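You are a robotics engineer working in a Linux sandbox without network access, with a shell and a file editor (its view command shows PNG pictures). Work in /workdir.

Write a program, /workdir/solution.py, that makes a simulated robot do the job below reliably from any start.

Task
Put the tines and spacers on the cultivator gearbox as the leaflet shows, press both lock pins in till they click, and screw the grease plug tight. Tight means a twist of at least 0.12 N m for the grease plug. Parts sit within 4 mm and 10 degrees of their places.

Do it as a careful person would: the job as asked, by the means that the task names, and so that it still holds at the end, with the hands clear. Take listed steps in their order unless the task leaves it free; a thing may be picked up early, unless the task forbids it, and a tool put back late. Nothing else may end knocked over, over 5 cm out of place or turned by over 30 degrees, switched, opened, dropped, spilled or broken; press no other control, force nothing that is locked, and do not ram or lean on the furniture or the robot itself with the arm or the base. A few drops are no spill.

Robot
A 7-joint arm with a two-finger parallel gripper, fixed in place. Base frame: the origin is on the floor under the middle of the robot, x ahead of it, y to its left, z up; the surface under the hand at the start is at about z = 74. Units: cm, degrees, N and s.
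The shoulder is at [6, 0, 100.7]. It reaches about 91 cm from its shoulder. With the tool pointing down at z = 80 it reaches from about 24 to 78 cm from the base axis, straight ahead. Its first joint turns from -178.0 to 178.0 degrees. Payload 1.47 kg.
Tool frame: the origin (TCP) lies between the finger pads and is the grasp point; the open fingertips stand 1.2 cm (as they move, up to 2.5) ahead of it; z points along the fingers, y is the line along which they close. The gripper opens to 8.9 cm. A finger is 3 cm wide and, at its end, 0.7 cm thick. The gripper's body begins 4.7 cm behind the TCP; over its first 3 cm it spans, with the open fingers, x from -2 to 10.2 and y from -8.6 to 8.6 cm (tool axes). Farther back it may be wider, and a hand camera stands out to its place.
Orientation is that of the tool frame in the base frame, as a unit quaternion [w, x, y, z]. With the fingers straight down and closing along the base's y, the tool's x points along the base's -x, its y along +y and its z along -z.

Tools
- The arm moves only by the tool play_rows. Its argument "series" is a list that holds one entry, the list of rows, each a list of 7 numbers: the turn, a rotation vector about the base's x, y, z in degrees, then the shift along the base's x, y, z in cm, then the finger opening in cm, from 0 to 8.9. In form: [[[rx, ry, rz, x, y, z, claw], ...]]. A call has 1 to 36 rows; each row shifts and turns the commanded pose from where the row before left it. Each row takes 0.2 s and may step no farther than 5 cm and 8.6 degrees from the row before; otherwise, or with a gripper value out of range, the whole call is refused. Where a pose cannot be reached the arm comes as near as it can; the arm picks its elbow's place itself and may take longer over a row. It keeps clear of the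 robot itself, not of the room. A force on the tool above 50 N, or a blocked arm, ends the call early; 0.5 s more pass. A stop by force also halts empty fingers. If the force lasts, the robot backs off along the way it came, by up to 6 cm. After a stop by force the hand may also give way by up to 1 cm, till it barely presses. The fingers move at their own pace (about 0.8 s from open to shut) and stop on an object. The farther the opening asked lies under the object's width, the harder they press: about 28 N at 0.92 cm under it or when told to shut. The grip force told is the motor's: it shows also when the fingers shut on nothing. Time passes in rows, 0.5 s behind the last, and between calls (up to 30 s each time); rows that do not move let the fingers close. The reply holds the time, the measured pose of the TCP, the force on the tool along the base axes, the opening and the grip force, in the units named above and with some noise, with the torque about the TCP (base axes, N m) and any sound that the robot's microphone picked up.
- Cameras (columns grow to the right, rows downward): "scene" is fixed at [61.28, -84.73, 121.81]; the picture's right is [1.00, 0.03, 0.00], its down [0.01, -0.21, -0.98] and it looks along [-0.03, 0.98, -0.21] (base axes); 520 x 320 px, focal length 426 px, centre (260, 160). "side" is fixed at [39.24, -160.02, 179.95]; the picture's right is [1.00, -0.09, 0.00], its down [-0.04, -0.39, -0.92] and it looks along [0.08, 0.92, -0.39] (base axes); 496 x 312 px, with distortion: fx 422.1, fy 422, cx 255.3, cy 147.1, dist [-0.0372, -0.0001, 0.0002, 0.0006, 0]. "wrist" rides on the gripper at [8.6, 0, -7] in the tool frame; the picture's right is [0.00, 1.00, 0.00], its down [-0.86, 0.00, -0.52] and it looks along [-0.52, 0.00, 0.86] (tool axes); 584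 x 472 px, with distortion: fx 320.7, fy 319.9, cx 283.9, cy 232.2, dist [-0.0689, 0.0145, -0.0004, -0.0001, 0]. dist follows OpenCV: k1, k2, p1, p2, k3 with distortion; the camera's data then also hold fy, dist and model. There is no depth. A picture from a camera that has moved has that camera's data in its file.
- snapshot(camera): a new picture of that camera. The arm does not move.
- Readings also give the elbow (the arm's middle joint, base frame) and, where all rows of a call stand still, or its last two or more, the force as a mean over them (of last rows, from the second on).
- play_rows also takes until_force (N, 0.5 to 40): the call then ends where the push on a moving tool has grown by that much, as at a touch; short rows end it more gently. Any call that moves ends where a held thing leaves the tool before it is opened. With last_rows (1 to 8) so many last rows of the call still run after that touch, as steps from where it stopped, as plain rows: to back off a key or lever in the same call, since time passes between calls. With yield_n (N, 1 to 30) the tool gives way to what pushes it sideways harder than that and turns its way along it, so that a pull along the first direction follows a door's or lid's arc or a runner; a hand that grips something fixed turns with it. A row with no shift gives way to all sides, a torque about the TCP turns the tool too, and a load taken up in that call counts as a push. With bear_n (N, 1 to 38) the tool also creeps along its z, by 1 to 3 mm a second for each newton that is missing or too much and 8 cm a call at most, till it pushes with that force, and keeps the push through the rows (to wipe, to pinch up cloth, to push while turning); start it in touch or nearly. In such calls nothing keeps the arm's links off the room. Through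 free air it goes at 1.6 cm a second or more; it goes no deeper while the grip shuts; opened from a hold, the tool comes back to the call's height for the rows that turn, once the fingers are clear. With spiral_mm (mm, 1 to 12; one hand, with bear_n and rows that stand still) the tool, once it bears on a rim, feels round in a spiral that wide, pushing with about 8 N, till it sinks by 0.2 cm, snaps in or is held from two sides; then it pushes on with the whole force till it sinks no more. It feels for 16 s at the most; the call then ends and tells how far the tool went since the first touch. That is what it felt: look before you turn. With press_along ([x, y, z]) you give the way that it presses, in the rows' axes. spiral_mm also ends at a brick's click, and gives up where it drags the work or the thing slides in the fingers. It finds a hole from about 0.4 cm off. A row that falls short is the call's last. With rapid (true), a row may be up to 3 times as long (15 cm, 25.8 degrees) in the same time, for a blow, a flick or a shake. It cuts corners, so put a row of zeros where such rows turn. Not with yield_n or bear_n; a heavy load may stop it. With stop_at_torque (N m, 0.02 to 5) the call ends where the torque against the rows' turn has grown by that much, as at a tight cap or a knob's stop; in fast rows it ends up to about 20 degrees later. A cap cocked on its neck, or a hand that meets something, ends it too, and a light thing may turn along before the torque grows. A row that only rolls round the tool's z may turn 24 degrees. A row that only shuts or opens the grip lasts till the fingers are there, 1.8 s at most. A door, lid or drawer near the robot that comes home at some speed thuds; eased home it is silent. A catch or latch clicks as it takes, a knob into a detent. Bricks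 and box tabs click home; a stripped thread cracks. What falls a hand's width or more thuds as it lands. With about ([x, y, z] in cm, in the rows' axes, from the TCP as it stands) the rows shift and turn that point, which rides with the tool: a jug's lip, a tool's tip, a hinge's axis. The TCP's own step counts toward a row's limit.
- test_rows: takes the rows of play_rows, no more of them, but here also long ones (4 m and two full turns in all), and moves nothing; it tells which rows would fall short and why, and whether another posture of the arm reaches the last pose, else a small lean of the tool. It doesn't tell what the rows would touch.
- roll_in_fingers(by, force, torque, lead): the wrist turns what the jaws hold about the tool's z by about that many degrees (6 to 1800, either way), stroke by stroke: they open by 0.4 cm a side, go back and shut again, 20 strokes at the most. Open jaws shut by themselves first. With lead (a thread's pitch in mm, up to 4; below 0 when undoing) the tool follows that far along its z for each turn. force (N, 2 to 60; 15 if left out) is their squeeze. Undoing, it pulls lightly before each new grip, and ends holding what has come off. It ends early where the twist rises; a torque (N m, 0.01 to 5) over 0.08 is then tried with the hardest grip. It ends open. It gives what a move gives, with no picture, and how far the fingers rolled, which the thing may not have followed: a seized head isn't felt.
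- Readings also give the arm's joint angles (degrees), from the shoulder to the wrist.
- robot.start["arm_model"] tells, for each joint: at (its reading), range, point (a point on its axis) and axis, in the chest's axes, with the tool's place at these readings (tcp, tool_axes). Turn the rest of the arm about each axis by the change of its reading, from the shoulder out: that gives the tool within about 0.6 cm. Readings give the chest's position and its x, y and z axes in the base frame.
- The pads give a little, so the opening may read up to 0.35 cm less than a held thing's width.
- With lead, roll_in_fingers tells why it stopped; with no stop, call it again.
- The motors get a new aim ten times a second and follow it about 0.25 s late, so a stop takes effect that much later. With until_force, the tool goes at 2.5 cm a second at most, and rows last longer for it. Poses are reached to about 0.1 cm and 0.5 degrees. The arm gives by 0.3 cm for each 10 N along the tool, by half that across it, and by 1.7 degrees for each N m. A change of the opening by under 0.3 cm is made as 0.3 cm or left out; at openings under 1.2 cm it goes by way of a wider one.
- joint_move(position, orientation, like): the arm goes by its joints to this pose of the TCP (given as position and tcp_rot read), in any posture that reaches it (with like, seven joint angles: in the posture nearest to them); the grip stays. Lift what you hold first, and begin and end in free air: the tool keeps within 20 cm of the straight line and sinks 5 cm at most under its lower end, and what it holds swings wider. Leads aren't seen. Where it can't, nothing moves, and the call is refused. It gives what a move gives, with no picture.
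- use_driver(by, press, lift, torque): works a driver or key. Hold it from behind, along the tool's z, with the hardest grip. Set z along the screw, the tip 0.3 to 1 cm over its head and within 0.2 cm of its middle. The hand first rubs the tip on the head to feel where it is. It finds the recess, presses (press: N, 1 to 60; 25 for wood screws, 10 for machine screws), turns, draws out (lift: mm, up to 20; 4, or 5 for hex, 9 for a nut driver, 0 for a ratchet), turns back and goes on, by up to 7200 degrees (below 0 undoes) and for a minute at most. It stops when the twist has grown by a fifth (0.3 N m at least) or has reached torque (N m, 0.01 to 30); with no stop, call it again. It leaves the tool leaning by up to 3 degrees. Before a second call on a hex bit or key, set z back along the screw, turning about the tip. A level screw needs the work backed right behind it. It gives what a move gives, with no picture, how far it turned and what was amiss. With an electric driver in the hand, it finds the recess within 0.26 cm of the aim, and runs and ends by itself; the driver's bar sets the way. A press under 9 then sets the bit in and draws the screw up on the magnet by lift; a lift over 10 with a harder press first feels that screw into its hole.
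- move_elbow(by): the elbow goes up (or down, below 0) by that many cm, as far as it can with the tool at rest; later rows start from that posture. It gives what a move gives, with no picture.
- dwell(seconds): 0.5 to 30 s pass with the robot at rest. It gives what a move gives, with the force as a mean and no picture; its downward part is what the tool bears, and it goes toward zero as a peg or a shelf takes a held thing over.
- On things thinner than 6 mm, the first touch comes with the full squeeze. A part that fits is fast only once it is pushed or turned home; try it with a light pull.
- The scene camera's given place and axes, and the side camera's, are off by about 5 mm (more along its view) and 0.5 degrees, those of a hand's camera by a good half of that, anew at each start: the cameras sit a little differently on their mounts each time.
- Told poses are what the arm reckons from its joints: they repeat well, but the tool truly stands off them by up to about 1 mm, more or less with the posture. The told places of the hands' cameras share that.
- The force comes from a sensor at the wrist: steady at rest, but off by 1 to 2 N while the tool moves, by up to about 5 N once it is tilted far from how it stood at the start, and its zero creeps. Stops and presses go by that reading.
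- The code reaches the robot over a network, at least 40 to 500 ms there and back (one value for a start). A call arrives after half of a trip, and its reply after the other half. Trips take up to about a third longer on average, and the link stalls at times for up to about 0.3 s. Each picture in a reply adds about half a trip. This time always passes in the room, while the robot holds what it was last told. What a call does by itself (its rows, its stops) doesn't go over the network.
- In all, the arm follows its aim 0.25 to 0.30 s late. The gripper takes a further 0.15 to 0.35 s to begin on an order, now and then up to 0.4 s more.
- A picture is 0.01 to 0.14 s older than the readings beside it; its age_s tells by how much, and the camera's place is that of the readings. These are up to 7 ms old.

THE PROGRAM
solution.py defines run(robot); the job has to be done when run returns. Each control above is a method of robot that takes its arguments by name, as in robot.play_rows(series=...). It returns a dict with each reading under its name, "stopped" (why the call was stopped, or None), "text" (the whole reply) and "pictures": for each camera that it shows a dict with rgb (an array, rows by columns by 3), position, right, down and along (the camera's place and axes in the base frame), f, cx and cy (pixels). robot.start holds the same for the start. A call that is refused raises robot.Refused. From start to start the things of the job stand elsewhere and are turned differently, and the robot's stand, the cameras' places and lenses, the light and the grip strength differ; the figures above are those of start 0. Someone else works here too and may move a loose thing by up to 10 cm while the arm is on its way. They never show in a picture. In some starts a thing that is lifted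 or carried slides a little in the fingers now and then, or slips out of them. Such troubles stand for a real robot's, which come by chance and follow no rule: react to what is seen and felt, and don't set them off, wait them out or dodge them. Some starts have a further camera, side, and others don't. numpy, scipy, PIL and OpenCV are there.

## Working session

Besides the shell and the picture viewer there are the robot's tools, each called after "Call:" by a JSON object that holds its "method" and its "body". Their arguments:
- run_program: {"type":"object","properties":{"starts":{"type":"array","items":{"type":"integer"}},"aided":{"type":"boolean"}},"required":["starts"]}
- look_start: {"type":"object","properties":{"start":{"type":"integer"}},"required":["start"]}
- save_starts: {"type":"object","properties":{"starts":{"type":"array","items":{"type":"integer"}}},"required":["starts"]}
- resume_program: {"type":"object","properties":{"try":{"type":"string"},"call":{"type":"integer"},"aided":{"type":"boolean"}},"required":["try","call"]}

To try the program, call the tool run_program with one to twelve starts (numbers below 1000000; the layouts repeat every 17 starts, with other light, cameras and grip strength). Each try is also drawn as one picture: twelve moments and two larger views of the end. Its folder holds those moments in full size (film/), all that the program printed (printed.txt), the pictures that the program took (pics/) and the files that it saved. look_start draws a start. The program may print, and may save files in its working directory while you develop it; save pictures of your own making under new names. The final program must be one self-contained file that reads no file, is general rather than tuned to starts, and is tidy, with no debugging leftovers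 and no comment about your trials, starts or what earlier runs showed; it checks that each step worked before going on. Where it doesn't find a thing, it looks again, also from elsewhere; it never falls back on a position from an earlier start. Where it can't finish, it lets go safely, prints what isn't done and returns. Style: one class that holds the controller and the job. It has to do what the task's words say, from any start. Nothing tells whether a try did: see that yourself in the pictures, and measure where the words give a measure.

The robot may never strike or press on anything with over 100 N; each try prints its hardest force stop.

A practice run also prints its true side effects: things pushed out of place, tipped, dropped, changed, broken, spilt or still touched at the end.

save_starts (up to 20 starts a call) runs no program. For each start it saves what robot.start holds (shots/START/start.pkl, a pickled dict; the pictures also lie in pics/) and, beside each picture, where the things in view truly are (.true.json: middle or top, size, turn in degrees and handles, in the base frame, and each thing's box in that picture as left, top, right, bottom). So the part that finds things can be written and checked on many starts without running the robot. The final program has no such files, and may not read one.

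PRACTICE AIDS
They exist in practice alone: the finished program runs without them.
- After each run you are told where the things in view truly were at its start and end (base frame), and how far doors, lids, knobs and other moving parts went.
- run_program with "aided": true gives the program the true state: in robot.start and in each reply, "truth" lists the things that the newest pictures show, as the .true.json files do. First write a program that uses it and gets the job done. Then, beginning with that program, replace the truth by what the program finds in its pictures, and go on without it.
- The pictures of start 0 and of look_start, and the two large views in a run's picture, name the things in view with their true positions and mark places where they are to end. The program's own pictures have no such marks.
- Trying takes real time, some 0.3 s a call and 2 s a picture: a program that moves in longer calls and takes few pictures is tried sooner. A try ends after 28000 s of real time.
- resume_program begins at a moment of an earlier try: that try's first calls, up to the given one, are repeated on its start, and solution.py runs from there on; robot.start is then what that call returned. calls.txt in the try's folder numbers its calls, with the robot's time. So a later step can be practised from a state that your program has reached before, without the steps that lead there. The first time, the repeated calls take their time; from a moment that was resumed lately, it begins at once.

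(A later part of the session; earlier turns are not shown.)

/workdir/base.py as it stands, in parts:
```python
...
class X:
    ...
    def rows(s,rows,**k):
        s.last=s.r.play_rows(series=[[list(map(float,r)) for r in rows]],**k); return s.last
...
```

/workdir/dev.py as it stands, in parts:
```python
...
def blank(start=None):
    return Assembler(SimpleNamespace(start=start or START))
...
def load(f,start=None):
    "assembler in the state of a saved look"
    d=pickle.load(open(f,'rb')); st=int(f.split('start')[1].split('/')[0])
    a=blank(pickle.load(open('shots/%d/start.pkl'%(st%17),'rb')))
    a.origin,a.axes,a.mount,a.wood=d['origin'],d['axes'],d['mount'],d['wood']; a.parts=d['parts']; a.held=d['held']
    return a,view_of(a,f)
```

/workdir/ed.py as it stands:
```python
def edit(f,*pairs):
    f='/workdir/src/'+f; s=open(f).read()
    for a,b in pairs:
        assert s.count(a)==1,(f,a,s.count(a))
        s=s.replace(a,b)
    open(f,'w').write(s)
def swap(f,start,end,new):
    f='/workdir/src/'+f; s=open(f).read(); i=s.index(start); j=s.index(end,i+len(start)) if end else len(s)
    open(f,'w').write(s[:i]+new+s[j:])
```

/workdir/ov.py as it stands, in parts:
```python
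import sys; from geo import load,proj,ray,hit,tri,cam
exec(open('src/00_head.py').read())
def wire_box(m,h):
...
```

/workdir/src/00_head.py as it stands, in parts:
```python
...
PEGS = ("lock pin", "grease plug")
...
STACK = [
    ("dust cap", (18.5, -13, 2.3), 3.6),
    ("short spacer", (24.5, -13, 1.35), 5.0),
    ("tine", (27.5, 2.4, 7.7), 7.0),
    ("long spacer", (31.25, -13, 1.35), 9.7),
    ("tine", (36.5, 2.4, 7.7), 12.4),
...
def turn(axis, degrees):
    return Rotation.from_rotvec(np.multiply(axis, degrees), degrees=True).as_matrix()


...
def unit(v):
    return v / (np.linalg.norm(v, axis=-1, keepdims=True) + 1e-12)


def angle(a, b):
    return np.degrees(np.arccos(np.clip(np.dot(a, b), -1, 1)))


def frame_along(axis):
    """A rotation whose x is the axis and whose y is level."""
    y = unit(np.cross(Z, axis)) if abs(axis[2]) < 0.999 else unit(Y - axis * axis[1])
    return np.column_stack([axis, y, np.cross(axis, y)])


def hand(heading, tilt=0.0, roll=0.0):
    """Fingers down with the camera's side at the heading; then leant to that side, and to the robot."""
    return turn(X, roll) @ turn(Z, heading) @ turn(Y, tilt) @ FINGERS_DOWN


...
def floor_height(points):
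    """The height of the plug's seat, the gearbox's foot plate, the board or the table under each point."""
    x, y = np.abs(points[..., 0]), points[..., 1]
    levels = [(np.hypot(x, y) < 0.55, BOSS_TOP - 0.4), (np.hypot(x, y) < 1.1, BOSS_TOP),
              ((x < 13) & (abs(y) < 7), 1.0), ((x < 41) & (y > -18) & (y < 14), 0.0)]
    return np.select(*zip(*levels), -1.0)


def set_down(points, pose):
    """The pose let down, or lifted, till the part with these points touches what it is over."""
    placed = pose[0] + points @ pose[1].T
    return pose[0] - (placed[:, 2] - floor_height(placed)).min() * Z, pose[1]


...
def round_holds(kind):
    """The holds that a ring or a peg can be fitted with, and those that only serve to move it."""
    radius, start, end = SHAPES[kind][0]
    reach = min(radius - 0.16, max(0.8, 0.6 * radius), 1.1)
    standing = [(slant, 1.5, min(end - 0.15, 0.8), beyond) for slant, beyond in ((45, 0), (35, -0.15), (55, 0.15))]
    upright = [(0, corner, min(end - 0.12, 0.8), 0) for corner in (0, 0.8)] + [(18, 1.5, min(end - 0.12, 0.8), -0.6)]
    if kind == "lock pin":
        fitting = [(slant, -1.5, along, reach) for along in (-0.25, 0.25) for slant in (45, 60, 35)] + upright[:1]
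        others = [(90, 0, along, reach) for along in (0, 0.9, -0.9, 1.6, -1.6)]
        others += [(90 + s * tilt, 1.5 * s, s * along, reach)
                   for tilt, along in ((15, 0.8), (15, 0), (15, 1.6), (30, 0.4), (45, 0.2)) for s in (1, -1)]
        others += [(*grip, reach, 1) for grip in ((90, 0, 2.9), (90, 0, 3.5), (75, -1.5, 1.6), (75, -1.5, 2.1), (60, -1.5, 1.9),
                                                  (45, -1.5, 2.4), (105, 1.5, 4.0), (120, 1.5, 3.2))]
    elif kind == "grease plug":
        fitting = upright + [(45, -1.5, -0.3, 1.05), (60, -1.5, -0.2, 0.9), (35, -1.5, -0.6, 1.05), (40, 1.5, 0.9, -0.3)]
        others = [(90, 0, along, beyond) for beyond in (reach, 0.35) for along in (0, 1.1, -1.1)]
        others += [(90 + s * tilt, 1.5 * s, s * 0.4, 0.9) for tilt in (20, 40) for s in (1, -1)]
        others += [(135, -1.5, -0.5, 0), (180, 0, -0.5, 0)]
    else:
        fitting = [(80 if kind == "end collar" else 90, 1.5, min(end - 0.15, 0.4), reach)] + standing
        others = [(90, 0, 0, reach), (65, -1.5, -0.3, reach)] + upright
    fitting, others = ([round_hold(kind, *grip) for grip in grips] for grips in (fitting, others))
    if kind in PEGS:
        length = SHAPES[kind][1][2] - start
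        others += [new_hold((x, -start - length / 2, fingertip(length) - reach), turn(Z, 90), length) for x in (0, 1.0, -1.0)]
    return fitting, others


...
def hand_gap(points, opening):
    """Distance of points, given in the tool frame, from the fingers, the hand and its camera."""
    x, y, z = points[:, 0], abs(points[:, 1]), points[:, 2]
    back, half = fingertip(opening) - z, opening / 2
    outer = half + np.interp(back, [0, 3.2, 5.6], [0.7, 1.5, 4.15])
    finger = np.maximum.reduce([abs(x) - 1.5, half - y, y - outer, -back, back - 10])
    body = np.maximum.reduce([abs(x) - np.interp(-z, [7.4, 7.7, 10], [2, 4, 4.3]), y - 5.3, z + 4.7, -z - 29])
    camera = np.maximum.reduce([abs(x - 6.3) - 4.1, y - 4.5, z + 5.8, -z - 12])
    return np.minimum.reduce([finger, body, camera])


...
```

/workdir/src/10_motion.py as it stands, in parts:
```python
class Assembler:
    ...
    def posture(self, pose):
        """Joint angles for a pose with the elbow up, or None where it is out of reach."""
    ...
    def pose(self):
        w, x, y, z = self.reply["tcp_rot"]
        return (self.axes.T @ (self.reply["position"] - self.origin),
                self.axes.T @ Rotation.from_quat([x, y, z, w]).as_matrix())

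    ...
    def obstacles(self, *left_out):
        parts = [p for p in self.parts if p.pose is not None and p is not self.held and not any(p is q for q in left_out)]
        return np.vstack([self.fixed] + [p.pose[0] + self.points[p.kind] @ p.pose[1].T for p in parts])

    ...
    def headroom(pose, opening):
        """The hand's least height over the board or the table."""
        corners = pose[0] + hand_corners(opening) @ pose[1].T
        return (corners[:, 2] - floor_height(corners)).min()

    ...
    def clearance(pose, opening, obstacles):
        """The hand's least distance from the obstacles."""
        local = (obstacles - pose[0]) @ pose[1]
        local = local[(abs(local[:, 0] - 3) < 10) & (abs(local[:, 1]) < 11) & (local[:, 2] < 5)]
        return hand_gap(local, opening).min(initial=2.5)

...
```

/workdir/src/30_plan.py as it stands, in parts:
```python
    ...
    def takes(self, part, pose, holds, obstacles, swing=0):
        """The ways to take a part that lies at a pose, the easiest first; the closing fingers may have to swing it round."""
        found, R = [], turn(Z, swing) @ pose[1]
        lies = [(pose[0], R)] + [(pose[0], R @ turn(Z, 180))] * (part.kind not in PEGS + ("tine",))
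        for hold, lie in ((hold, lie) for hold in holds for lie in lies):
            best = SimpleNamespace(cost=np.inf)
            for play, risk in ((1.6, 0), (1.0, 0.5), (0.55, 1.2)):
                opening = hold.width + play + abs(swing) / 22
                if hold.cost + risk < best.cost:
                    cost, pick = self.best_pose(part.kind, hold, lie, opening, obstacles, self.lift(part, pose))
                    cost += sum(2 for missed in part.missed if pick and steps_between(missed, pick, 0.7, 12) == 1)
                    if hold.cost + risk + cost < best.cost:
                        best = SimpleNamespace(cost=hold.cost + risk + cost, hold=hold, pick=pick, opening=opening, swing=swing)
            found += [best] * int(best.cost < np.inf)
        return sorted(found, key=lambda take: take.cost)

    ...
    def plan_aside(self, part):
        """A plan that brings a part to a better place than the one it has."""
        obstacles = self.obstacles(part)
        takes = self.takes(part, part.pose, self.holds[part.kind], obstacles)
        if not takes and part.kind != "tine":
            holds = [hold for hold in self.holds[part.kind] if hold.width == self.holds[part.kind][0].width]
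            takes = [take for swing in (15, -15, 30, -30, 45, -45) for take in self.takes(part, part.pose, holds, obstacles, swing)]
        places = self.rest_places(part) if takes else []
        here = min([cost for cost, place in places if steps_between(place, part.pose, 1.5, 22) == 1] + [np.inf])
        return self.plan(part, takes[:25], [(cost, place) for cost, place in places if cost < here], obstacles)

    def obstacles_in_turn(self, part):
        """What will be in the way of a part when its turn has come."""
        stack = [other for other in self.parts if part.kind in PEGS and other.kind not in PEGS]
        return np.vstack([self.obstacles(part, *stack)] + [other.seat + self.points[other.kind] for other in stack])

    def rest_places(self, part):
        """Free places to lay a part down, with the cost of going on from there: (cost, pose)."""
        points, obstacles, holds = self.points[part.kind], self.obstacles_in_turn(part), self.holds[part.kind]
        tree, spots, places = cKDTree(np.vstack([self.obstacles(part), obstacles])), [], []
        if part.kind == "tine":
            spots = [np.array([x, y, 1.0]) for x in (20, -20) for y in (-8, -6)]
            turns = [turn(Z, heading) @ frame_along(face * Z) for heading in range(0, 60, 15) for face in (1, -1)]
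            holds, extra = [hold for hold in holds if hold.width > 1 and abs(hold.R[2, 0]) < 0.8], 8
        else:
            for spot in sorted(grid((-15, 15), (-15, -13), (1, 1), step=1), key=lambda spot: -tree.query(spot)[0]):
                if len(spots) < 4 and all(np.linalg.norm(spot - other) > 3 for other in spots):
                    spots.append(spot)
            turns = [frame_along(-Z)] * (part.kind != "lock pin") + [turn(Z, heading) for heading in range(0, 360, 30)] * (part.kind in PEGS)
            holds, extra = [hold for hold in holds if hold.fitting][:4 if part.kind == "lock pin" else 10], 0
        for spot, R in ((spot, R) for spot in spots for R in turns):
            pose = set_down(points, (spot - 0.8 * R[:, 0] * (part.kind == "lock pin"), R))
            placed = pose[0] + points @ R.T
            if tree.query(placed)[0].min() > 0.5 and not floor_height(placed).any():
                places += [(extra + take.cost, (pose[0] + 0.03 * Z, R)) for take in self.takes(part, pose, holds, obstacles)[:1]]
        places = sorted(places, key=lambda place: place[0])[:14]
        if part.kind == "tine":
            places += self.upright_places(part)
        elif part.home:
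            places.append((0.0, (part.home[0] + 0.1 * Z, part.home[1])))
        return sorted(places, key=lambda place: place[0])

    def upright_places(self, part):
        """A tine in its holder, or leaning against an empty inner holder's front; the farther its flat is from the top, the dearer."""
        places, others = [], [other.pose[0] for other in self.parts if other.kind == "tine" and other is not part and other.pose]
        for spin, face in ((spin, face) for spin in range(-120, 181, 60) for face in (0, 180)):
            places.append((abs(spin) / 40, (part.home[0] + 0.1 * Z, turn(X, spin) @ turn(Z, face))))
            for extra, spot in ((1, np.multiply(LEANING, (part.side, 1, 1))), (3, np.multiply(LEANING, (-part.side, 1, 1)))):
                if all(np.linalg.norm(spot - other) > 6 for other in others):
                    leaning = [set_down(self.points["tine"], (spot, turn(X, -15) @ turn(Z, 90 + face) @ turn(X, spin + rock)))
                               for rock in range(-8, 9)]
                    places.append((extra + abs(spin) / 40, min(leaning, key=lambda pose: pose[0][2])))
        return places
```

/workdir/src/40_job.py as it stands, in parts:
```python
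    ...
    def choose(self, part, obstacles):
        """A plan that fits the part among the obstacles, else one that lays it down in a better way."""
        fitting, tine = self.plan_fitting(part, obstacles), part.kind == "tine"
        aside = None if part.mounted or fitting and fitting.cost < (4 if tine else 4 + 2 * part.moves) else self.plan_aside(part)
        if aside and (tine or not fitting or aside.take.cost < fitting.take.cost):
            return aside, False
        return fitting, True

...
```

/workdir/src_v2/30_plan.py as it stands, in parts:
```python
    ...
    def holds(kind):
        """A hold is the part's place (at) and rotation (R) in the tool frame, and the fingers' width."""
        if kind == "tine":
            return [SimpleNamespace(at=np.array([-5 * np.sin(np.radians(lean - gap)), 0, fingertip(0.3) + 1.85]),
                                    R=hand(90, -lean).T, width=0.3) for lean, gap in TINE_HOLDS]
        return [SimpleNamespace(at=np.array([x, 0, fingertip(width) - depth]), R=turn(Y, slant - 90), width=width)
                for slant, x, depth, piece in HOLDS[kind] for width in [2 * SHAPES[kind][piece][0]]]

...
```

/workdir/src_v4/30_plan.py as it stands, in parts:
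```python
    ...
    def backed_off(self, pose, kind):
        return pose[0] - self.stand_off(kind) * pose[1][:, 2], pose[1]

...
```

```bash
cd /workdir; export OMP_NUM_THREADS=1; cat > t43.py <<'EOF'
from dev import *
from multiprocessing import Pool
def state(L):
    c=[r for r in sorted(glob.glob('runs/02[2-9]_start*')+glob.glob('runs/0[3-9]*_start*')) if int(r.split('start')[1])%17==L and glob.glob(r+'/007_locate*')]
    if not c:
        if L!=7: return None
        r='runs/015_start24'; a=blank(pickle.load(open('shots/7/start.pkl','rb'))); a.origin,a.axes,a.mount=pickle.load(open(r+'/cal.p','rb'))
        for p,q in zip(a.parts[12:],pickle.load(open(r+'/pegs.p','rb'))): p.pose=q
        return a
    a,v=load(glob.glob(c[-1]+'/007_locate*')[0])
    for q in a.parts: q.missed=[]; q.examined=False; q.moves=0
    return a
def steps(a,p,early):
    out=''
    for n in range(6):
        pl,fits=a.choose(p,a.obstacles_in_turn(p) if early else a.obstacles(p))
        if not pl: return out+'NONE'
        if fits: return out+'%.1f'%pl.cost
        out+='(%.1f)'%pl.cost; p.pose=pl.place; p.moves+=1
    return out+'LOOP'
def one(L):
    a=state(L)
    if a is None: return '%d no data'%L
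    s='L%2d pegs '%L+' '.join(steps(a,p,True) for p in a.parts[12:])+' |'
    for p in a.parts[:12]:
        if p.kind!='tine' and 'stand' in sys.argv:
            best=[q for c,q in a.rest_places(p) if abs(q[1][2,0])>0.9]; p.pose=best[0] if best else p.pose
        s+=' '+steps(a,p,False); p.pose=(p.seat,np.eye(3)); p.mounted=True
    return s
if __name__=='__main__':
    with Pool(2) as P:
        for s in P.imap(one,range(17)): print(s,flush=True)
EOF
time python t43.py; time python t43.py stand | cut -d'|' -f2
```

```text
0 no data
1 no data
L 2 pegs (2.2)2.0 2.1 0.1 | 0.4 0.4 1.9 2.4 0.4 0.9 1.7 1.7 0.4 4.9 1.8 2.1
L 3 pegs (3.6)3.3 (2.9)2.0 0.3 | 0.4 0.4 1.9 2.4 0.4 0.4 1.7 1.3 0.5 0.4 1.8 1.8
4 no data
L 5 pegs (3.0)3.3 1.5 0.1 | 0.4 0.4 1.9 2.4 1.1 0.7 1.5 1.7 5.3 1.1 2.5 1.8
6 no data
L 7 pegs NONE (2.3)1.9 0.7 | 0.4 0.4 1.9 2.4 0.7 1.6 1.7 1.7 0.8 5.0 1.8 2.6
L 8 pegs (4.5)3.3 (5.6)2.0 0.7 | 0.5 0.4 2.0 2.4 0.4 0.7 1.7 1.3 0.4 4.3 1.8 2.5
L 9 pegs 4.1 (3.2)1.8 2.4 | 0.6 0.4 2.1 2.4 0.4 0.4 1.7 1.3 0.4 0.4 1.8 1.8
L10 pegs (2.6)1.9 (2.4)1.8 1.1 | 0.7 0.4 2.1 2.4 0.4 0.4 1.8 1.3 0.4 0.7 1.8 1.8
L11 pegs (3.3)2.2 (7.3)2.7 1.6 | 0.7 0.4 2.1 2.4 0.4 0.4 1.8 1.3 0.4 0.7 1.8 1.8
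L12 pegs 3.6 (3.2)3.1 (2.4)4.2 | 0.4 0.4 1.9 2.4 1.1 0.7 1.5 1.7 5.4 1.1 2.5 1.8
L13 pegs 2.9 6.5 1.3 | 0.4 0.4 1.9 2.4 0.6 5.2 1.7 1.7 0.7 4.7 1.8 2.6
L14 pegs 3.7 2.8 0.0 | 0.4 0.4 1.9 2.4 0.9 0.8 1.6 1.7 1.7 1.5 1.8 1.8
L15 pegs 2.3 (3.1)1.6 0.1 | 0.4 0.4 1.9 2.4 1.2 0.4 1.5 1.3 4.7 0.7 2.6 1.8
L16 pegs (1.8)1.6 2.4 0.2 | 0.4 0.4 1.9 2.4 0.4 0.9 1.7 1.7 0.4 4.9 1.8 2.1
0 no data
1 no data
 NONE NONE NONE NONE 0.4 0.9 2.4 3.2 0.4 4.9 3.2 3.6
 (3.0)0.4 NONE NONE NONE 0.4 0.4 2.6 2.4 0.5 0.4 3.4 3.2
4 no data
 (3.0)0.4 NONE NONE NONE 1.1 0.7 3.1 2.4 5.3 1.1 3.8 3.2
6 no data
 (3.1)0.4 NONE NONE NONE 0.7 1.6 2.6 3.0 0.8 5.0 3.2 3.6
 (2.5)0.5 NONE NONE NONE 0.4 0.7 3.0 3.0 0.4 4.3 2.9 3.3
 (4.9)0.5 NONE NONE NONE 0.4 0.4 2.4 2.6 0.4 0.4 3.2 3.2
 (4.8)0.5 NONE NONE NONE 0.4 0.4 2.7 3.0 0.4 0.7 3.2 3.4
 (3.2)0.5 NONE NONE NONE 0.4 0.4 2.7 3.1 0.4 0.7 3.0 3.3
 (3.0)0.4 NONE NONE NONE 1.1 0.7 3.1 2.4 5.4 1.1 3.8 3.2
 (2.4)0.4 NONE NONE NONE 0.6 5.2 2.6 3.4 0.7 4.7 2.8 4.0
 (3.7)0.4 NONE NONE NONE 0.9 0.8 3.1 2.8 1.7 1.5 3.2 2.9
 (3.1)0.4 NONE NONE NONE 1.2 0.4 3.8 2.6 4.7 0.7 3.8 3.1
 NONE NONE NONE NONE 0.4 0.9 2.8 3.2 0.4 4.9 2.9 3.3
real	1m12.898s
user	2m24.299s
sys	0m0.090s

real	4m0.589s
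user	7m50.998s
sys	0m0.147s
```

```bash
cd /workdir; export OMP_NUM_THREADS=1; cat > e1.py <<'EOF'
from ed import *
edit('30_plan.py',
('''            turns = [frame_along(-Z)] * (part.kind != "lock pin") + [turn(Z, heading) for heading in range(0, 360, 30)] * (part.kind in PEGS)
''','''            turns = [turn(Z, heading) for heading in (range(0, 360, 30) if part.kind in PEGS else (50, 70, 90, 110, 130))]
            turns += [frame_along(-Z)] * (part.kind != "lock pin")
'''),
('''            places.append((abs(spin) / 40, (part.home[0] + 0.1 * Z, turn(X, spin) @ turn(Z, face))))
''','''            for kind, (x, y, z), _ in STACK:
                spot = np.array([part.side * x, y, z + 0.1])
                if kind == "tine" and all(np.linalg.norm(spot - other) > 6 for other in others):
                    places.append((abs(spin) / 40, (spot, turn(X, spin) @ turn(Z, face))))
'''),
('"""A tine in its holder, or leaning','"""A tine in a free holder, or leaning'))
EOF
python e1.py; cat > t44.py <<'EOF'
from t43 import *
def one(L):
    a=state(L)
    if a is None: return '%d no data'%L
    for p in a.parts[12:]: steps(a,p,True)
    s='L%2d'%L; rng=np.random.default_rng(L)
    for p in a.parts[:12]:
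        if p.kind!='tine':
            tree=cKDTree(a.obstacles(p))
            for _ in range(100):
                q=set_down(a.points[p.kind],(np.array([p.side*rng.uniform(2,28),rng.uniform(-21,-3),0]),frame_along(-Z)))
                if tree.query(q[0]+a.points[p.kind]@q[1].T)[0].min()>0.3 and np.ptp(floor_height(q[0]+a.points[p.kind]@q[1].T))==0: break
            p.pose=q; r=steps(a,p,False); s+=' '+r+(str(q[0].round(1))+p.name if 'NONE' in r or 'LOOP' in r else '')
        p.pose=(p.seat,np.eye(3)); p.mounted=True
    return s
if __name__=='__main__':
    with Pool(2) as P:
        for s in P.imap(one,[2,3,5,8,9,10,11,12,13,14,15,16]): print(s,flush=True)
EOF
time python t44.py
```

```text
L 2 (3.8)(5.2)1.4 (3.7)(3.6)0.7 (3.1)NONE[27.2 -8.7  0.8]right short spacer (3.4)NONE[-25.2  -7.    0.8]left short spacer 4.0 3.0 3.0 3.1
L 3 (4.4)0.4 (5.0)0.9 (3.6)NONE[ 9.4 -9.3  0.8]right short spacer (3.3)NONE[-19.2  -4.2   0.8]left short spacer 3.1 2.5 3.0 3.1
L 5 (3.7)(3.0)0.4 (3.8)0.9 (2.9)NONE[ 19.6 -19.9  -0.2]right short spacer (2.9)NONE[-16.4 -16.1   0.8]left short spacer 3.2 2.9 NONE[ 7.9 -4.9  1.5]right end collar 2.9
L 8 (2.8)0.5 (3.1)(4.2)0.6 (3.4)NONE[ 21.4 -15.4   0.8]right short spacer (2.9)NONE[-16.7  -8.3   0.8]left short spacer 3.8 3.2 NONE[ 9.3 -5.   1.5]right end collar 3.1
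L 9 (3.7)(4.9)0.5 (4.7)(4.1)0.8 (3.7)NONE[24.4 -4.5  0.8]right short spacer (3.0)(2.6)NONE[-14.6 -19.8  -0.2]left short spacer 2.9 2.9 3.0 (5.4)3.2
L10 (3.4)(4.8)0.5 (2.7)NONE[-17.   -7.4   0.6]left dust cap (3.7)(2.7)NONE[23.5 -4.2  0.8]right short spacer (3.1)(2.7)NONE[-5.6 -4.7  1.8]left short spacer (6.3)2.7 3.3 6.0 2.9
L11 (2.7)0.5 (3.8)NONE[-5.8 -4.3  1.6]left dust cap (3.2)NONE[26.7 -9.8  0.8]right short spacer (3.6)NONE[-11.2 -10.4   0.8]left short spacer 2.7 NONE[-4.2 -4.9  2.5]left long spacer 2.9 3.9
L12 (3.6)0.4 (3.8)0.9 (3.3)NONE[19.4 -4.   0.8]right short spacer (3.7)NONE[-26.   -5.2   0.8]left short spacer NONE[ 3.7 -4.1  2.5]right long spacer 2.9 3.4 3.5
L13 (3.0)(2.7)(2.4)0.4 (3.0)(3.4)0.9 (4.9)NONE[  4.1 -13.1   0.8]right short spacer (3.6)NONE[-27.5 -11.3   0.8]left short spacer (2.3)3.0 3.6 (4.0)3.2 (3.3)4.0
L14 (2.9)(3.7)0.4 (2.7)(3.2)0.7 (2.3)NONE[ 14.1 -10.7   0.8]right short spacer (2.7)NONE[-21.4 -19.9  -0.2]left short spacer 3.8 3.2 3.4 3.1
L15 (2.6)0.4 (3.1)(3.2)0.6 (2.7)(2.9)NONE[16.4 -4.1  0.8]right short spacer (4.9)NONE[-2.5 -5.   1.8]left short spacer (2.5)3.8 3.6 3.5 4.5
L16 (6.0)1.4 (4.4)(5.8)1.6 (3.4)NONE[24.7 -5.6  0.8]right short spacer (5.4)NONE[-26.9  -3.3   0.8]left short spacer 2.7 2.9 3.0 NONE[-5.9 -3.5  1.5]left end collar
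real	5m54.745s
user	11m40.192s
sys	0m0.173s
```

```bash
cd /workdir; export OMP_NUM_THREADS=1; cat > e1.py <<'EOF'
from ed import *
edit('00_head.py',
("((45, 0), (35, -0.15), (55, 0.15))]","((45, 0), (55, 0.15), (63, 0.2), (35, -0.15))]"),
("others = [(90, 0, 0, reach), (65, -1.5, -0.3, reach)] + upright","others = [(90, 0, 0, reach), (65, -1.5, -0.3, reach), (55, 1.5, end - 0.12, 0.5)] + upright"))
EOF
python e1.py; sed -i 's/\[2,3,5,8,9,10,11,12,13,14,15,16\]/[2,5,8,10,11,12,15,16]/' t44.py; time python t44.py
```

```text
L 2 (3.2)0.4 (3.9)(3.5)0.7 (3.2)NONE[27.2 -8.7  0.8]right short spacer (3.6)NONE[-25.2  -7.    0.8]left short spacer 3.1 2.8 3.0 3.1
L 5 (2.8)0.4 (3.7)0.9 (3.1)NONE[ 19.6 -19.9  -0.2]right short spacer (3.1)NONE[-16.4 -16.1   0.8]left short spacer 3.1 2.7 NONE[ 7.9 -4.9  1.5]right end collar 2.9
L 8 (2.6)0.5 (3.4)(3.7)0.4 (3.4)NONE[ 21.4 -15.4   0.8]right short spacer (2.9)NONE[-16.7  -8.3   0.8]left short spacer 3.8 2.9 NONE[ 9.3 -5.   1.5]right end collar 3.0
L10 (3.5)(4.3)0.5 (2.9)0.4 (3.8)NONE[23.5 -4.2  0.8]right short spacer (3.2)NONE[-5.6 -4.7  1.8]left short spacer 4.1 3.2 6.2 2.9
L11 (2.8)0.5 (3.5)0.4 (3.2)NONE[26.7 -9.8  0.8]right short spacer (3.7)NONE[-11.2 -10.4   0.8]left short spacer 2.6 6.7 2.9 3.8
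L12 (2.8)0.4 (3.8)0.9 (3.5)NONE[19.4 -4.   0.8]right short spacer (3.9)NONE[-26.   -5.2   0.8]left short spacer NONE[ 3.7 -4.1  2.5]right long spacer 2.7 3.4 3.5
L15 (2.4)0.4 (2.6)0.4 (2.9)NONE[16.4 -4.1  0.8]right short spacer (5.1)(2.8)NONE[-2.5 -5.   1.8]left short spacer 3.1 3.2 3.4 4.4
L16 (5.4)0.7 (4.8)(3.8)0.4 (3.5)NONE[24.7 -5.6  0.8]right short spacer (5.1)NONE[-26.9  -3.3   0.8]left short spacer 2.7 2.6 3.0 NONE[-5.9 -3.5  1.5]left end collar
real	4m3.213s
user	8m2.941s
sys	0m0.185s
```

```bash
cd /workdir; export OMP_NUM_THREADS=1; cat > t45.py <<'EOF'
from t43 import *
a=state(5)
for p in a.parts[12:]: steps(a,p,True)
for p in a.parts[:2]: p.pose=(p.seat,np.eye(3)); p.mounted=True
p=a.parts[2]; p.pose=(np.array([5,-14,0.83]),frame_along(-Z)); ob=a.obstacles(p); print([q.pose[0] for q in a.parts[12:]])
print([(round(angle(h.R[:,0],Z)),h.fitting) for h in a.holds[p.kind]])
for t in a.takes(p,p.pose,a.holds[p.kind],ob):
    h=t.hold; out=[]
    for name,place,way in (('seat',(p.seat,frame_along(p.way)),p.mouth-p.way-p.seat),('lie',(np.array([5,-14,1.38]),turn(Z,90)),3*Z)):
        best=None
        for spin in range(0,360,10):
            R=place[1]@turn(X,spin)@h.R.T; pose=(place[0]-R@h.at,R); lean=angle(-R[:,2],Z)
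            if lean<=66:
                o=h.width+1; r=(round(min(a.headroom(pose,o),a.clearance(pose,o,ob)),2),round(min(a.clearance((pose[0]+k*way,R),o,ob) for k in (.3,.6,1)),2),round(lean))
                if best is None or min(r[:2])>min(best[:2]): best=r
        out.append((name,best))
    print(round(t.cost,1),round(angle(h.R[:,0],Z)),h.at,h.fitting,str(out).replace('np.float64',''))
EOF
python t45.py
```

```text
[array([ -4.2 , -14.  ,   0.66]), array([ -0.72, -22.07,  -0.37]), array([  5.18, -14.42,   1.55])]
[(90, True), (90, True), (45, True), (45, True), (55, True), (55, True), (63, True), (63, True), (35, True), (35, True), (90, False), (90, False), (65, False), (65, False), (55, False), (55, False), (0, False), (0, False), (0, False), (0, False), (18, False), (18, False)]
2.6 0 [-0.8   0.    1.81] False [('seat', None), ('lie', None)]
2.7 0 [-0.    0.    1.81] False [('seat', None), ('lie', None)]
2.7 0 [ 0.   -0.    1.81] False [('seat', None), ('lie', None)]
2.7 45 [-1.04  0.    2.03] True [('seat', ((-1.0), (-2.58), 52)), ('lie', ((-0.7), (0.44), 45))]
2.7 45 [1.04 0.   2.03] True [('seat', ((0.17), (-0.38), 45)), ('lie', ((-0.7), (0.44), 45))]
2.9 0 [0.8  0.   1.81] False [('seat', None), ('lie', None)]
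3.1 18 [-0.72  0.    2.03] False [('seat', None), ('lie', None)]
3.3 55 [-1.05  0.    2.  ] True [('seat', ((0.15), (-1.97), 45)), ('lie', ((-0.44), (0.44), 35))]
3.4 35 [-1.    0.    2.05] True [('seat', ((-2.16), (-2.67), 60)), ('lie', ((-2.46), (0.44), 55))]
3.4 35 [1.   0.   2.05] True [('seat', ((0.17), (-1.54), 56)), ('lie', ((-0.89), (0.44), 55))]
3.7 18 [0.72 0.   2.03] False [('seat', None), ('lie', None)]
3.9 55 [-1.23  0.    1.69] False [('seat', ((0.1), (-2.03), 45)), ('lie', ((-0.79), (0.44), 35))]
4.0 63 [-1.01  0.    2.02] True [('seat', ((0.15), (-1.05), 33)), ('lie', ((-0.12), (0.44), 27))]
```

```bash
cd /workdir; export OMP_NUM_THREADS=1; cat > e1.py <<'EOF'
from ed import *
edit('00_head.py',
("((45, 0), (55, 0.15), (63, 0.2), (35, -0.15))]","((45, 0), (35, -0.15), (55, 0.15))]"),
("(65, -1.5, -0.3, reach), (55, 1.5, end - 0.12, 0.5)] + upright","(65, -1.5, -0.3, reach), (62, 1.5, end - 0.15, -0.2), (55, 1.5, end - 0.15, -0.5)]\n        others += upright"))
EOF
python e1.py; sed -i 's/\[2,5,8,10,11,12,15,16\]/[2,5,8,10,11,12,15,16]/' t44.py; time python t44.py
```

```text
L 2 (2.8)0.4 (3.7)(3.5)0.7 (3.0)(3.8)1.7 (3.3)(4.2)1.3 4.0 2.9 3.0 3.1
L 5 (2.9)0.6 (3.5)0.9 (2.8)(4.2)1.7 (2.8)(4.5)1.5 3.1 2.8 NONE[ 7.9 -4.9  1.5]right end collar 2.9
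L 8 (2.8)0.5 (3.0)(3.7)0.6 (3.4)(4.4)1.8 (2.8)(4.9)1.2 3.8 3.1 NONE[ 9.3 -5.   1.5]right end collar 3.0
L10 (3.4)(3.7)0.5 (2.6)(4.4)0.4 (3.6)(2.6)(4.2)1.9 (3.0)(2.6)(6.0)1.9 (5.5)1.9 3.2 5.9 2.9
L11 (2.6)0.5 (3.7)(4.3)0.4 (3.1)(4.1)1.9 (3.6)NONE[-11.2 -10.4   0.8]left short spacer 2.6 (8.5)3.0 2.9 3.8
L12 (3.3)0.4 (3.6)0.9 (3.2)1.7 (3.6)(4.5)1.5 NONE[ 3.7 -4.1  2.5]right long spacer 2.8 3.4 3.5
L15 (2.5)0.4 (2.9)0.4 (2.6)(2.8)(4.5)1.7 (4.8)(5.3)1.3 (2.3)3.8 3.6 3.5 4.4
L16 (4.9)0.7 (4.3)(3.9)0.4 (3.3)(3.4)1.7 (4.2)1.4 2.7 2.8 3.0 NONE[-5.9 -3.5  1.5]left end collar
real	3m59.304s
user	7m43.481s
sys	0m0.140s
```

```bash
cd /workdir; export OMP_NUM_THREADS=1; cat > e1.py <<'EOF'
from ed import *
edit('30_plan.py',
('''                places += [(extra + take.cost, (pose[0] + 0.03 * Z, R)) for take in self.takes(part, pose, holds, obstacles)[:1]]
''','''                cost = extra + 2 * (part.kind not in PEGS + ("tine",) and abs(R[2, 0]) > 0.9)
                places += [(cost + take.cost, (pose[0] + 0.03 * Z, R)) for take in self.takes(part, pose, holds, obstacles)[:1]]
'''))
EOF
python e1.py; cat > t11.py <<'EOF'
from t43 import *
a=state(7)
p=a.parts[12]; print(p.pose[0],p.pose[1][:,0],'shoulder',a.axes.T@(a.joint_points[0]-a.origin),[q.pose[0] for q in a.parts[12:]])
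ob=a.obstacles(p); rows=[]
for swing in (0,20,-20,45,-45):
  for h in a.holds[p.kind]:
    if swing and h.width>2: continue
    for spin in range(0,360,10):
        R=turn(Z,swing)@p.pose[1]@turn(X,spin)@h.R.T; pose=(p.pose[0]-R@h.at,R); lean=angle(-R[:,2],Z); o=h.width+0.55+abs(swing)/22
        if lean<80 and a.headroom(pose,o)>0.05:
            c=a.clearance(pose,o,ob)
            if c>-0.3:
                j=a.posture(pose); j2=a.posture(backed_off(pose,h))
                if j is not None: rows.append((j[3],'sw%d w%.1f'%(swing,h.width),'up',-R[:,2],'cam',R[:,0],'c %.1f'%c,j.round(),None if j2 is None else j2[3].round()))
for r in sorted(rows,key=lambda r:-r[0])[:25]: print(*r[1:])
EOF
python t11.py; ls runs/015_start24/*.pkl | head; python - <<'EOF'
import json
for s in (7,24,41):
    for c in ('scene','side','wrist'):
        try: t=json.load(open('/workdir/shots/%d/pics/000_%s.true.json'%(s,c)))
        except Exception: continue
        print(s,c,[(x['name'],x['centre'],x['yaw'],x['tilt']) for x in t['things'] if 'pin' in x['name'] or 'plug' in x['name'] or 'gearbox' in x['name']]); break
EOF
```

```text
[ 0.87 11.51  0.63] [-0.32  0.95  0.  ] shoulder [  9.18 -63.29  25.68] [array([ 0.87, 11.51,  0.63]), array([ -8.42, -17.03,   0.63]), array([  3.22, -13.11,   1.55])]
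runs/015_start24/001_survey.pkl
runs/015_start24/002_survey.pkl
runs/015_start24/003_survey.pkl
runs/015_start24/004_survey.pkl
runs/015_start24/005_survey.pkl
runs/015_start24/006_near.pkl
runs/015_start24/007_near.pkl
runs/015_start24/008_near.pkl
runs/015_start24/start.pkl
7 scene [('lock pin', [26.7, 44.3, 75.6], 29.0, 90), ('lock pin', [53.4, 59.7, 75.6], -27.0, 90), ('grease plug', [37.2, 39.7, 76.1], 114.0, 0)]
24 scene [('lock pin', [26.7, 44.3, 75.6], 29.0, 90), ('lock pin', [53.4, 59.8, 75.6], -27.0, 90), ('grease plug', [37.2, 39.8, 76.1], 114.0, 0)]
41 scene [('lock pin', [26.7, 44.3, 75.6], 29.0, 90), ('grease plug', [37.2, 39.8, 76.1], 114.0, 0), ('cultivator gearbox', [45.2, 52.3, 83.6], -45.0, 0)]
```

```bash
cd /workdir; export OMP_NUM_THREADS=1; cat > t11.py <<'EOF'
from t43 import *
a=state(7)
p=a.parts[12]
ob=a.obstacles(p); rows=[]
for swing in (0,20,-20,45,-45,60,-60):
  for h in a.holds[p.kind]:
    if swing and h.width>2: continue
    for spin in range(0,360,10):
        R=turn(Z,swing)@p.pose[1]@turn(X,spin)@h.R.T; pose=(p.pose[0]-R@h.at,R); lean=angle(-R[:,2],Z); o=h.width+0.55+abs(swing)/22
        if lean<80 and a.headroom(pose,o)>0.05:
            j=a.posture(pose)
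            if j is not None:
                local=(ob-pose[0])@R; g=hand_gap(local,o); k=g.argmin()
                rows.append((g[k],'sw%d w%.1f'%(swing,h.width),'up',-R[:,2],'cam',R[:,0],'c %.1f'%g[k],ob[k].round(1),local[k].round(1),j.round()))
print(len(rows))
for r in sorted(rows,key=lambda r:-r[0])[:14]: print(*r[1:])
print('free reach map: fingertip at pin; best j4 over headings, and clearance')
for ux in (0,.2,.4,.6,.75):
    s=''
    for uy in (0,-.15,-.3,-.45,-.6):
        if ux*ux+uy*uy>0.85: continue
        up=np.array([ux,uy,np.sqrt(1-ux*ux-uy*uy)]); best=(-9,0,0)
        for hd in range(0,360,15):
            R=turn(unit(np.cross(Z,up)+1e-9),angle(Z,up))@hand(hd); pose=(p.pose[0]+1.2*X+2.5*up,R); j=a.posture(pose)
            if j is not None and j[3]>36: best=max(best,(round(a.clearance(pose,0,ob),1),round(j[3]),hd))
        s+='%-22s'%str(best).replace('np.float64','')
    print(ux,s)
EOF
python t11.py
```

```text
134
sw-60 w0.5 up [-0.65 -0.37  0.66] cam [0.28 0.69 0.66] c 0.1 [-2.4  3.7  9. ] [ -3.6   5.4 -10.2] [ 67.  78. -15.  36. -38.  62.  70.]
sw60 w1.3 up [ 0.49 -0.1   0.87] cam [ 0.85 -0.17 -0.5 ] c 0.0 [ 1.6  6.1 14.2] [ -4.3   5.2 -10.3] [41. 78.  8. 28. 23. 70. 91.]
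sw60 w1.3 up [ 0.49 -0.1   0.87] cam [ 0.85 -0.17 -0.5 ] c -0.1 [ 1.6  6.1 14.2] [ -4.2   5.2 -10.4] [41. 78.  8. 28. 23. 70. 91.]
sw60 w1.3 up [ 0.49 -0.1   0.87] cam [ 0.85 -0.17 -0.5 ] c -0.3 [ 1.6  6.5 14.4] [ -4.    4.8 -10.8] [41. 80.  8. 26. 23. 71. 92.]
sw-45 w0.5 up [-0.63 -0.48  0.61] cam [-0.    0.79  0.61] c -0.5 [-2.4  3.9  9.5] [ -3.4   4.8 -10.7] [ 70.  72. -18.  51. -44.  51.  62.]
sw60 w1.3 up [ 0.8  -0.16  0.57] cam [-0.56  0.11  0.82] c -0.6 [ 1.3  7.5 14.6] [ 9.8 -3.9 -6.5] [  32.   83.   15.   30.   42.   73. -105.]
sw60 w1.3 up [ 0.8  -0.16  0.57] cam [-0.56  0.11  0.82] c -0.6 [ 1.3  7.9 14.8] [ 9.8 -3.5 -7. ] [  32.   83.   15.   30.   42.   72. -105.]
sw45 w1.3 up [ 0.45 -0.22  0.87] cam [ 0.78 -0.38 -0.5 ] c -0.8 [ 1.7  6.2 14.8] [ -3.5   4.4 -11.6] [ 40.  63.  10.  57.  24.  49. 100.]
sw45 w1.3 up [ 0.45 -0.22  0.87] cam [ 0.78 -0.38 -0.5 ] c -0.9 [ 1.6  6.5 14.4] [ -3.4   4.2 -11.2] [ 40.  63.  10.  57.  24.  50. 100.]
sw45 w1.3 up [ 0.45 -0.22  0.87] cam [ 0.78 -0.38 -0.5 ] c -1.2 [ 1.3  6.7 14.1] [ -3.1   4.1 -10.9] [ 40.  64.  10.  56.  24.  50. 101.]
sw45 w1.3 up [ 0.45 -0.22  0.87] cam [-0.78  0.38  0.5 ] c -1.4 [-0.1  8.6 14.6] [  5.2  -3.1 -10.4] [ 40.  64.  10.  56.  24.  50. -79.]
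sw-60 w0.5 up [-0.56 -0.45  0.7 ] cam [0.37 0.61 0.7 ] c -1.4 [-1.4  6.6 14.2] [  2.7   3.9 -12.6] [ 68.  67. -17.  57. -39.  46.  81.]
sw60 w1.3 up [ 0.69 -0.14  0.71] cam [-0.69  0.14  0.71] c -1.5 [ 0.4  8.5 14.7] [ 8.5 -3.  -8. ] [ 35.  78.  13.  33.  35.  69. -99.]
sw60 w1.3 up [ 0.49 -0.1   0.87] cam [-0.85  0.17  0.5 ] c -1.5 [ 0.4  8.5 14.7] [ 6.  -3.  -9.9] [ 41.  78.   8.  28.  23.  70. -89.]
free reach map: fingertip at pin; best j4 over headings, and clearance
0 (-9, 0, 0)            ((-3.3), 46, 210)     ((-4.0), 69, 180)     ((-4.0), 83, 180)     ((-4.2), 92, 180)     
0.2 (-9, 0, 0)            ((-0.6), 49, 15)      ((-1.3), 70, 15)      ((-1.8), 83, 15)      ((-3.3), 93, 285)     
0.4 (-9, 0, 0)            ((1.1), 48, 15)       ((0.5), 69, 15)       ((-0.8), 82, 285)     ((-3.4), 90, 285)     
0.6 (-9, 0, 0)            ((1.2), 42, 135)      ((0.9), 65, 105)      ((-1.7), 77, 285)     ((-4.1), 84, 285)     
0.75 (-9, 0, 0)            (-9, 0, 0)            ((0.1), 59, 105)      ((-2.6), 72, 45)      
```

```bash
cd /workdir; export OMP_NUM_THREADS=1; cat > t46.py <<'EOF'
from dev import *
for f in sorted(glob.glob('runs/028_start27/0[12]*'))[7:14]:
    a,v=load(f); t=a.parts[5]; P=t.pose[0]+a.points['tine']@t.pose[1].T; L=(P-a.pose[0])@a.pose[1]; k=np.argsort(-L[:,0]*0+hand_gap(L,2.7))[:3]
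    print(f[17:],L[k].round(1).tolist(),[(x[1].round(1),x[3]['tilt'],x[3]['yaw']) for x in v.d['truth'] if x[0]=='tine' and abs(x[1][0]+27.5)<1])
EOF
python t46.py; ls runs/025_start14/pics | head -5; python - <<'EOF'
from PIL import Image
im=Image.open('/workdir/start0/pics/000_scene.png'); print(im.size); im.crop((100,90,220,210)).resize((720,720),Image.BICUBIC).save('/workdir/v/a.png')
EOF
```

```text
017_held_left_short_spacer.pkl [[-3.1, 0.9, -8.2], [-3.1, 1.1, -8.2], [-3.2, 0.7, -7.9]] [(array([-27.4,   2.6,   7.7]), 90, 47.0)]
018_dbg.pkl [[-3.6, 1.0, -8.7], [-3.7, 1.2, -8.6], [-3.7, 0.8, -8.3]] [(array([-27.3,   2.6,   7.8]), 94, 97.0)]
019_dbg.pkl [[-3.6, 1.1, -8.8], [-3.7, 1.3, -8.7], [-3.7, 0.9, -8.4]] [(array([-27.3,   2.6,   7.8]), 94, 97.0)]
020_dbg.pkl [[-3.3, 1.4, -9.4], [-3.3, 1.6, -9.4], [-3.4, 1.2, -9.1]] [(array([-27.2,   2.5,   7.8]), 94, 104.0)]
021_dbg.pkl [[-3.3, 1.4, -9.4], [-3.4, 1.6, -9.4], [-3.4, 1.2, -9.1]] [(array([-27.2,   2.5,   7.8]), 94, 106.0)]
022_held_left_short_spacer.pkl [[-3.2, 1.1, -8.4], [-3.2, 1.3, -8.3], [-3.2, 0.9, -8.1]] [(array([-27.3,   2.5,   7.7]), 90, 47.0)]
023_dbg.pkl [[-3.6, 1.0, -8.9], [-3.6, 1.2, -8.8], [-3.6, 0.8, -8.5]] [(array([-27.2,   2.5,   7.8]), 94, 99.0)]
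000_scene.json
000_scene.png
000_side.json
000_side.png
000_wrist.json
(520, 320)
```

View /workdir/v/a.png

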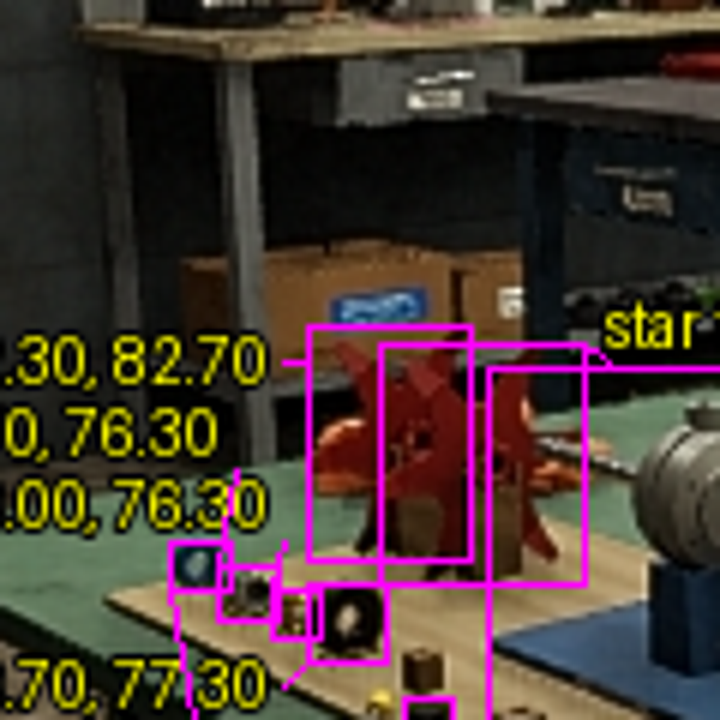

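```bash
cd /workdir; export OMP_NUM_THREADS=1; cat > e1.py <<'EOF'
from ed import *
edit('00_head.py',
('''    body = np.maximum.reduce([abs(x) - np.interp(-z, [7.4, 7.7, 10], [2, 4, 4.3]), y - 5.3, z + 4.7, -z - 29])
''','''    body = np.maximum.reduce([abs(x) - np.interp(-z, [7.4, 7.7, 10], [2, 4, 4.3]), y - 5.3, z + 4.7, -z - 29,
                              (abs(x) + y) / np.sqrt(2) - np.interp(-z, [15, 18], [5.3, 6.8])])
'''))
edit('30_plan.py',
('''        for hold, lie in ((hold, lie) for hold in holds for lie in lies):
''','''        span = 2 * abs(self.points[part.kind] @ pose[1].T @ frame_along(R[:, 0])[:, 1]).max()
        for hold, lie in ((hold, lie) for hold in holds for lie in lies):
'''),
("opening = hold.width + play + abs(swing) / 22","opening = (span if swing else hold.width) + play"),
('''            takes = [take for swing in (15, -15, 30, -30, 45, -45) for take in self.takes(part, part.pose, holds, obstacles, swing)]
''','''            for swing in (15, 30, 42, 52):
                takes = takes or [take for sign in (1, -1) for take in self.takes(part, part.pose, holds, obstacles, sign * swing)]
'''))
EOF
python e1.py; sed -i "s/out+='(%.1f)'%pl.cost;/out+='(%.1f%s)'%(pl.cost,' sw%d'%pl.take.swing if pl.take.swing else '');/" t43.py; ls -d runs/*_start{0,1,4,6,17,18,21,23} 2>/dev/null | tr '\n' ' '; sed -i "s#glob.glob('runs/02\[2-9\]_start\*')#glob.glob('runs/019_start*')+glob.glob('runs/02[0-9]_start*')#" t43.py; python t43.py | cut -d'|' -f1; python t11.py | head -8
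```

```text
runs/003_start0 runs/004_start0 runs/007_start0 runs/012_start0 runs/013_start0 runs/014_start0 runs/014_start1 runs/015_start18 runs/015_start21 runs/015_start23 runs/016_start6 runs/017_start0 runs/017_start1 runs/017_start6 runs/018_start0 runs/019_start1 runs/019_start4 runs/019_start6 runs/020_start4 runs/021_start0 L 0 pegs (1.6)2.0 (2.3)3.5 0.2 
134
sw60 w1.3 up [ 0.49 -0.1   0.87] cam [ 0.85 -0.17 -0.5 ] c 0.3 [ 1.4 14.   0. ] [ 1.8 -2.5  2.5] [41. 80.  8. 26. 23. 71. 92.]
sw60 w1.3 up [ 0.49 -0.1   0.87] cam [ 0.85 -0.17 -0.5 ] c 0.3 [ 1.8 14.   0. ] [ 1.6 -2.6  2.6] [41. 78.  8. 28. 23. 70. 91.]
sw60 w1.3 up [ 0.49 -0.1   0.87] cam [ 0.85 -0.17 -0.5 ] c 0.2 [ 1.8 14.   0. ] [ 1.7 -2.6  2.5] [41. 78.  8. 28. 23. 70. 91.]
sw-60 w0.5 up [-0.65 -0.37  0.66] cam [0.28 0.69 0.66] c 0.1 [ 0.6 14.   0. ] [-1.6 -1.9  1.6] [ 67.  78. -15.  36. -38.  62.  70.]
sw45 w1.3 up [ 0.45 -0.22  0.87] cam [ 0.78 -0.38 -0.5 ] c 0.0 [ 1.6  7.6 15.2] [ -4.3   3.2 -11.5] [ 40.  63.  10.  57.  24.  49. 100.]
sw45 w1.3 up [ 0.45 -0.22  0.87] cam [ 0.78 -0.38 -0.5 ] c -0.1 [ 1.6  7.6 15.2] [ -4.2   3.2 -11.6] [ 40.  63.  10.  57.  24.  50. 100.]
sw-45 w0.5 up [-0.63 -0.48  0.61] cam [-0.    0.79  0.61] c -0.2 [-0.2 14.   0. ] [-1.3 -2.1  1.3] [ 70.  72. -18.  51. -44.  51.  62.]multiprocessing.pool.RemoteTraceback: 
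"""
Traceback (most recent call last):
  File "/workdir/t43.py", line 28, in one
    s+=' '+steps(a,p,False); p.pose=(p.seat,np.eye(3)); p.mounted=True
           ~~~~~^^^^^^^^^^^
  File "/workdir/t43.py", line 16, in steps
    pl,fits=a.choose(p,a.obstacles_in_turn(p) if early else a.obstacles(p))
            ~~~~~~~~^^^^^^^^^^^^^^^^^^^^^^^^^^^^^^^^^^^^^^^^^^^^^^^^^^^^^^^
  File "<string>", line 1229, in choose
  File "<string>", line 1152, in plan_fitting
AttributeError: 'types.SimpleNamespace' object has no attribute 'way'
"""

The above exception was the direct cause of the following exception:

Traceback (most recent call last):
  File "/workdir/t43.py", line 32, in <module>
    for s in P.imap(one,range(17)): print(s,flush=True)
             ~~~~~~^^^^^^^^^^^^^^^
AttributeError: 'types.SimpleNamespace' object has no attribute 'way'
```

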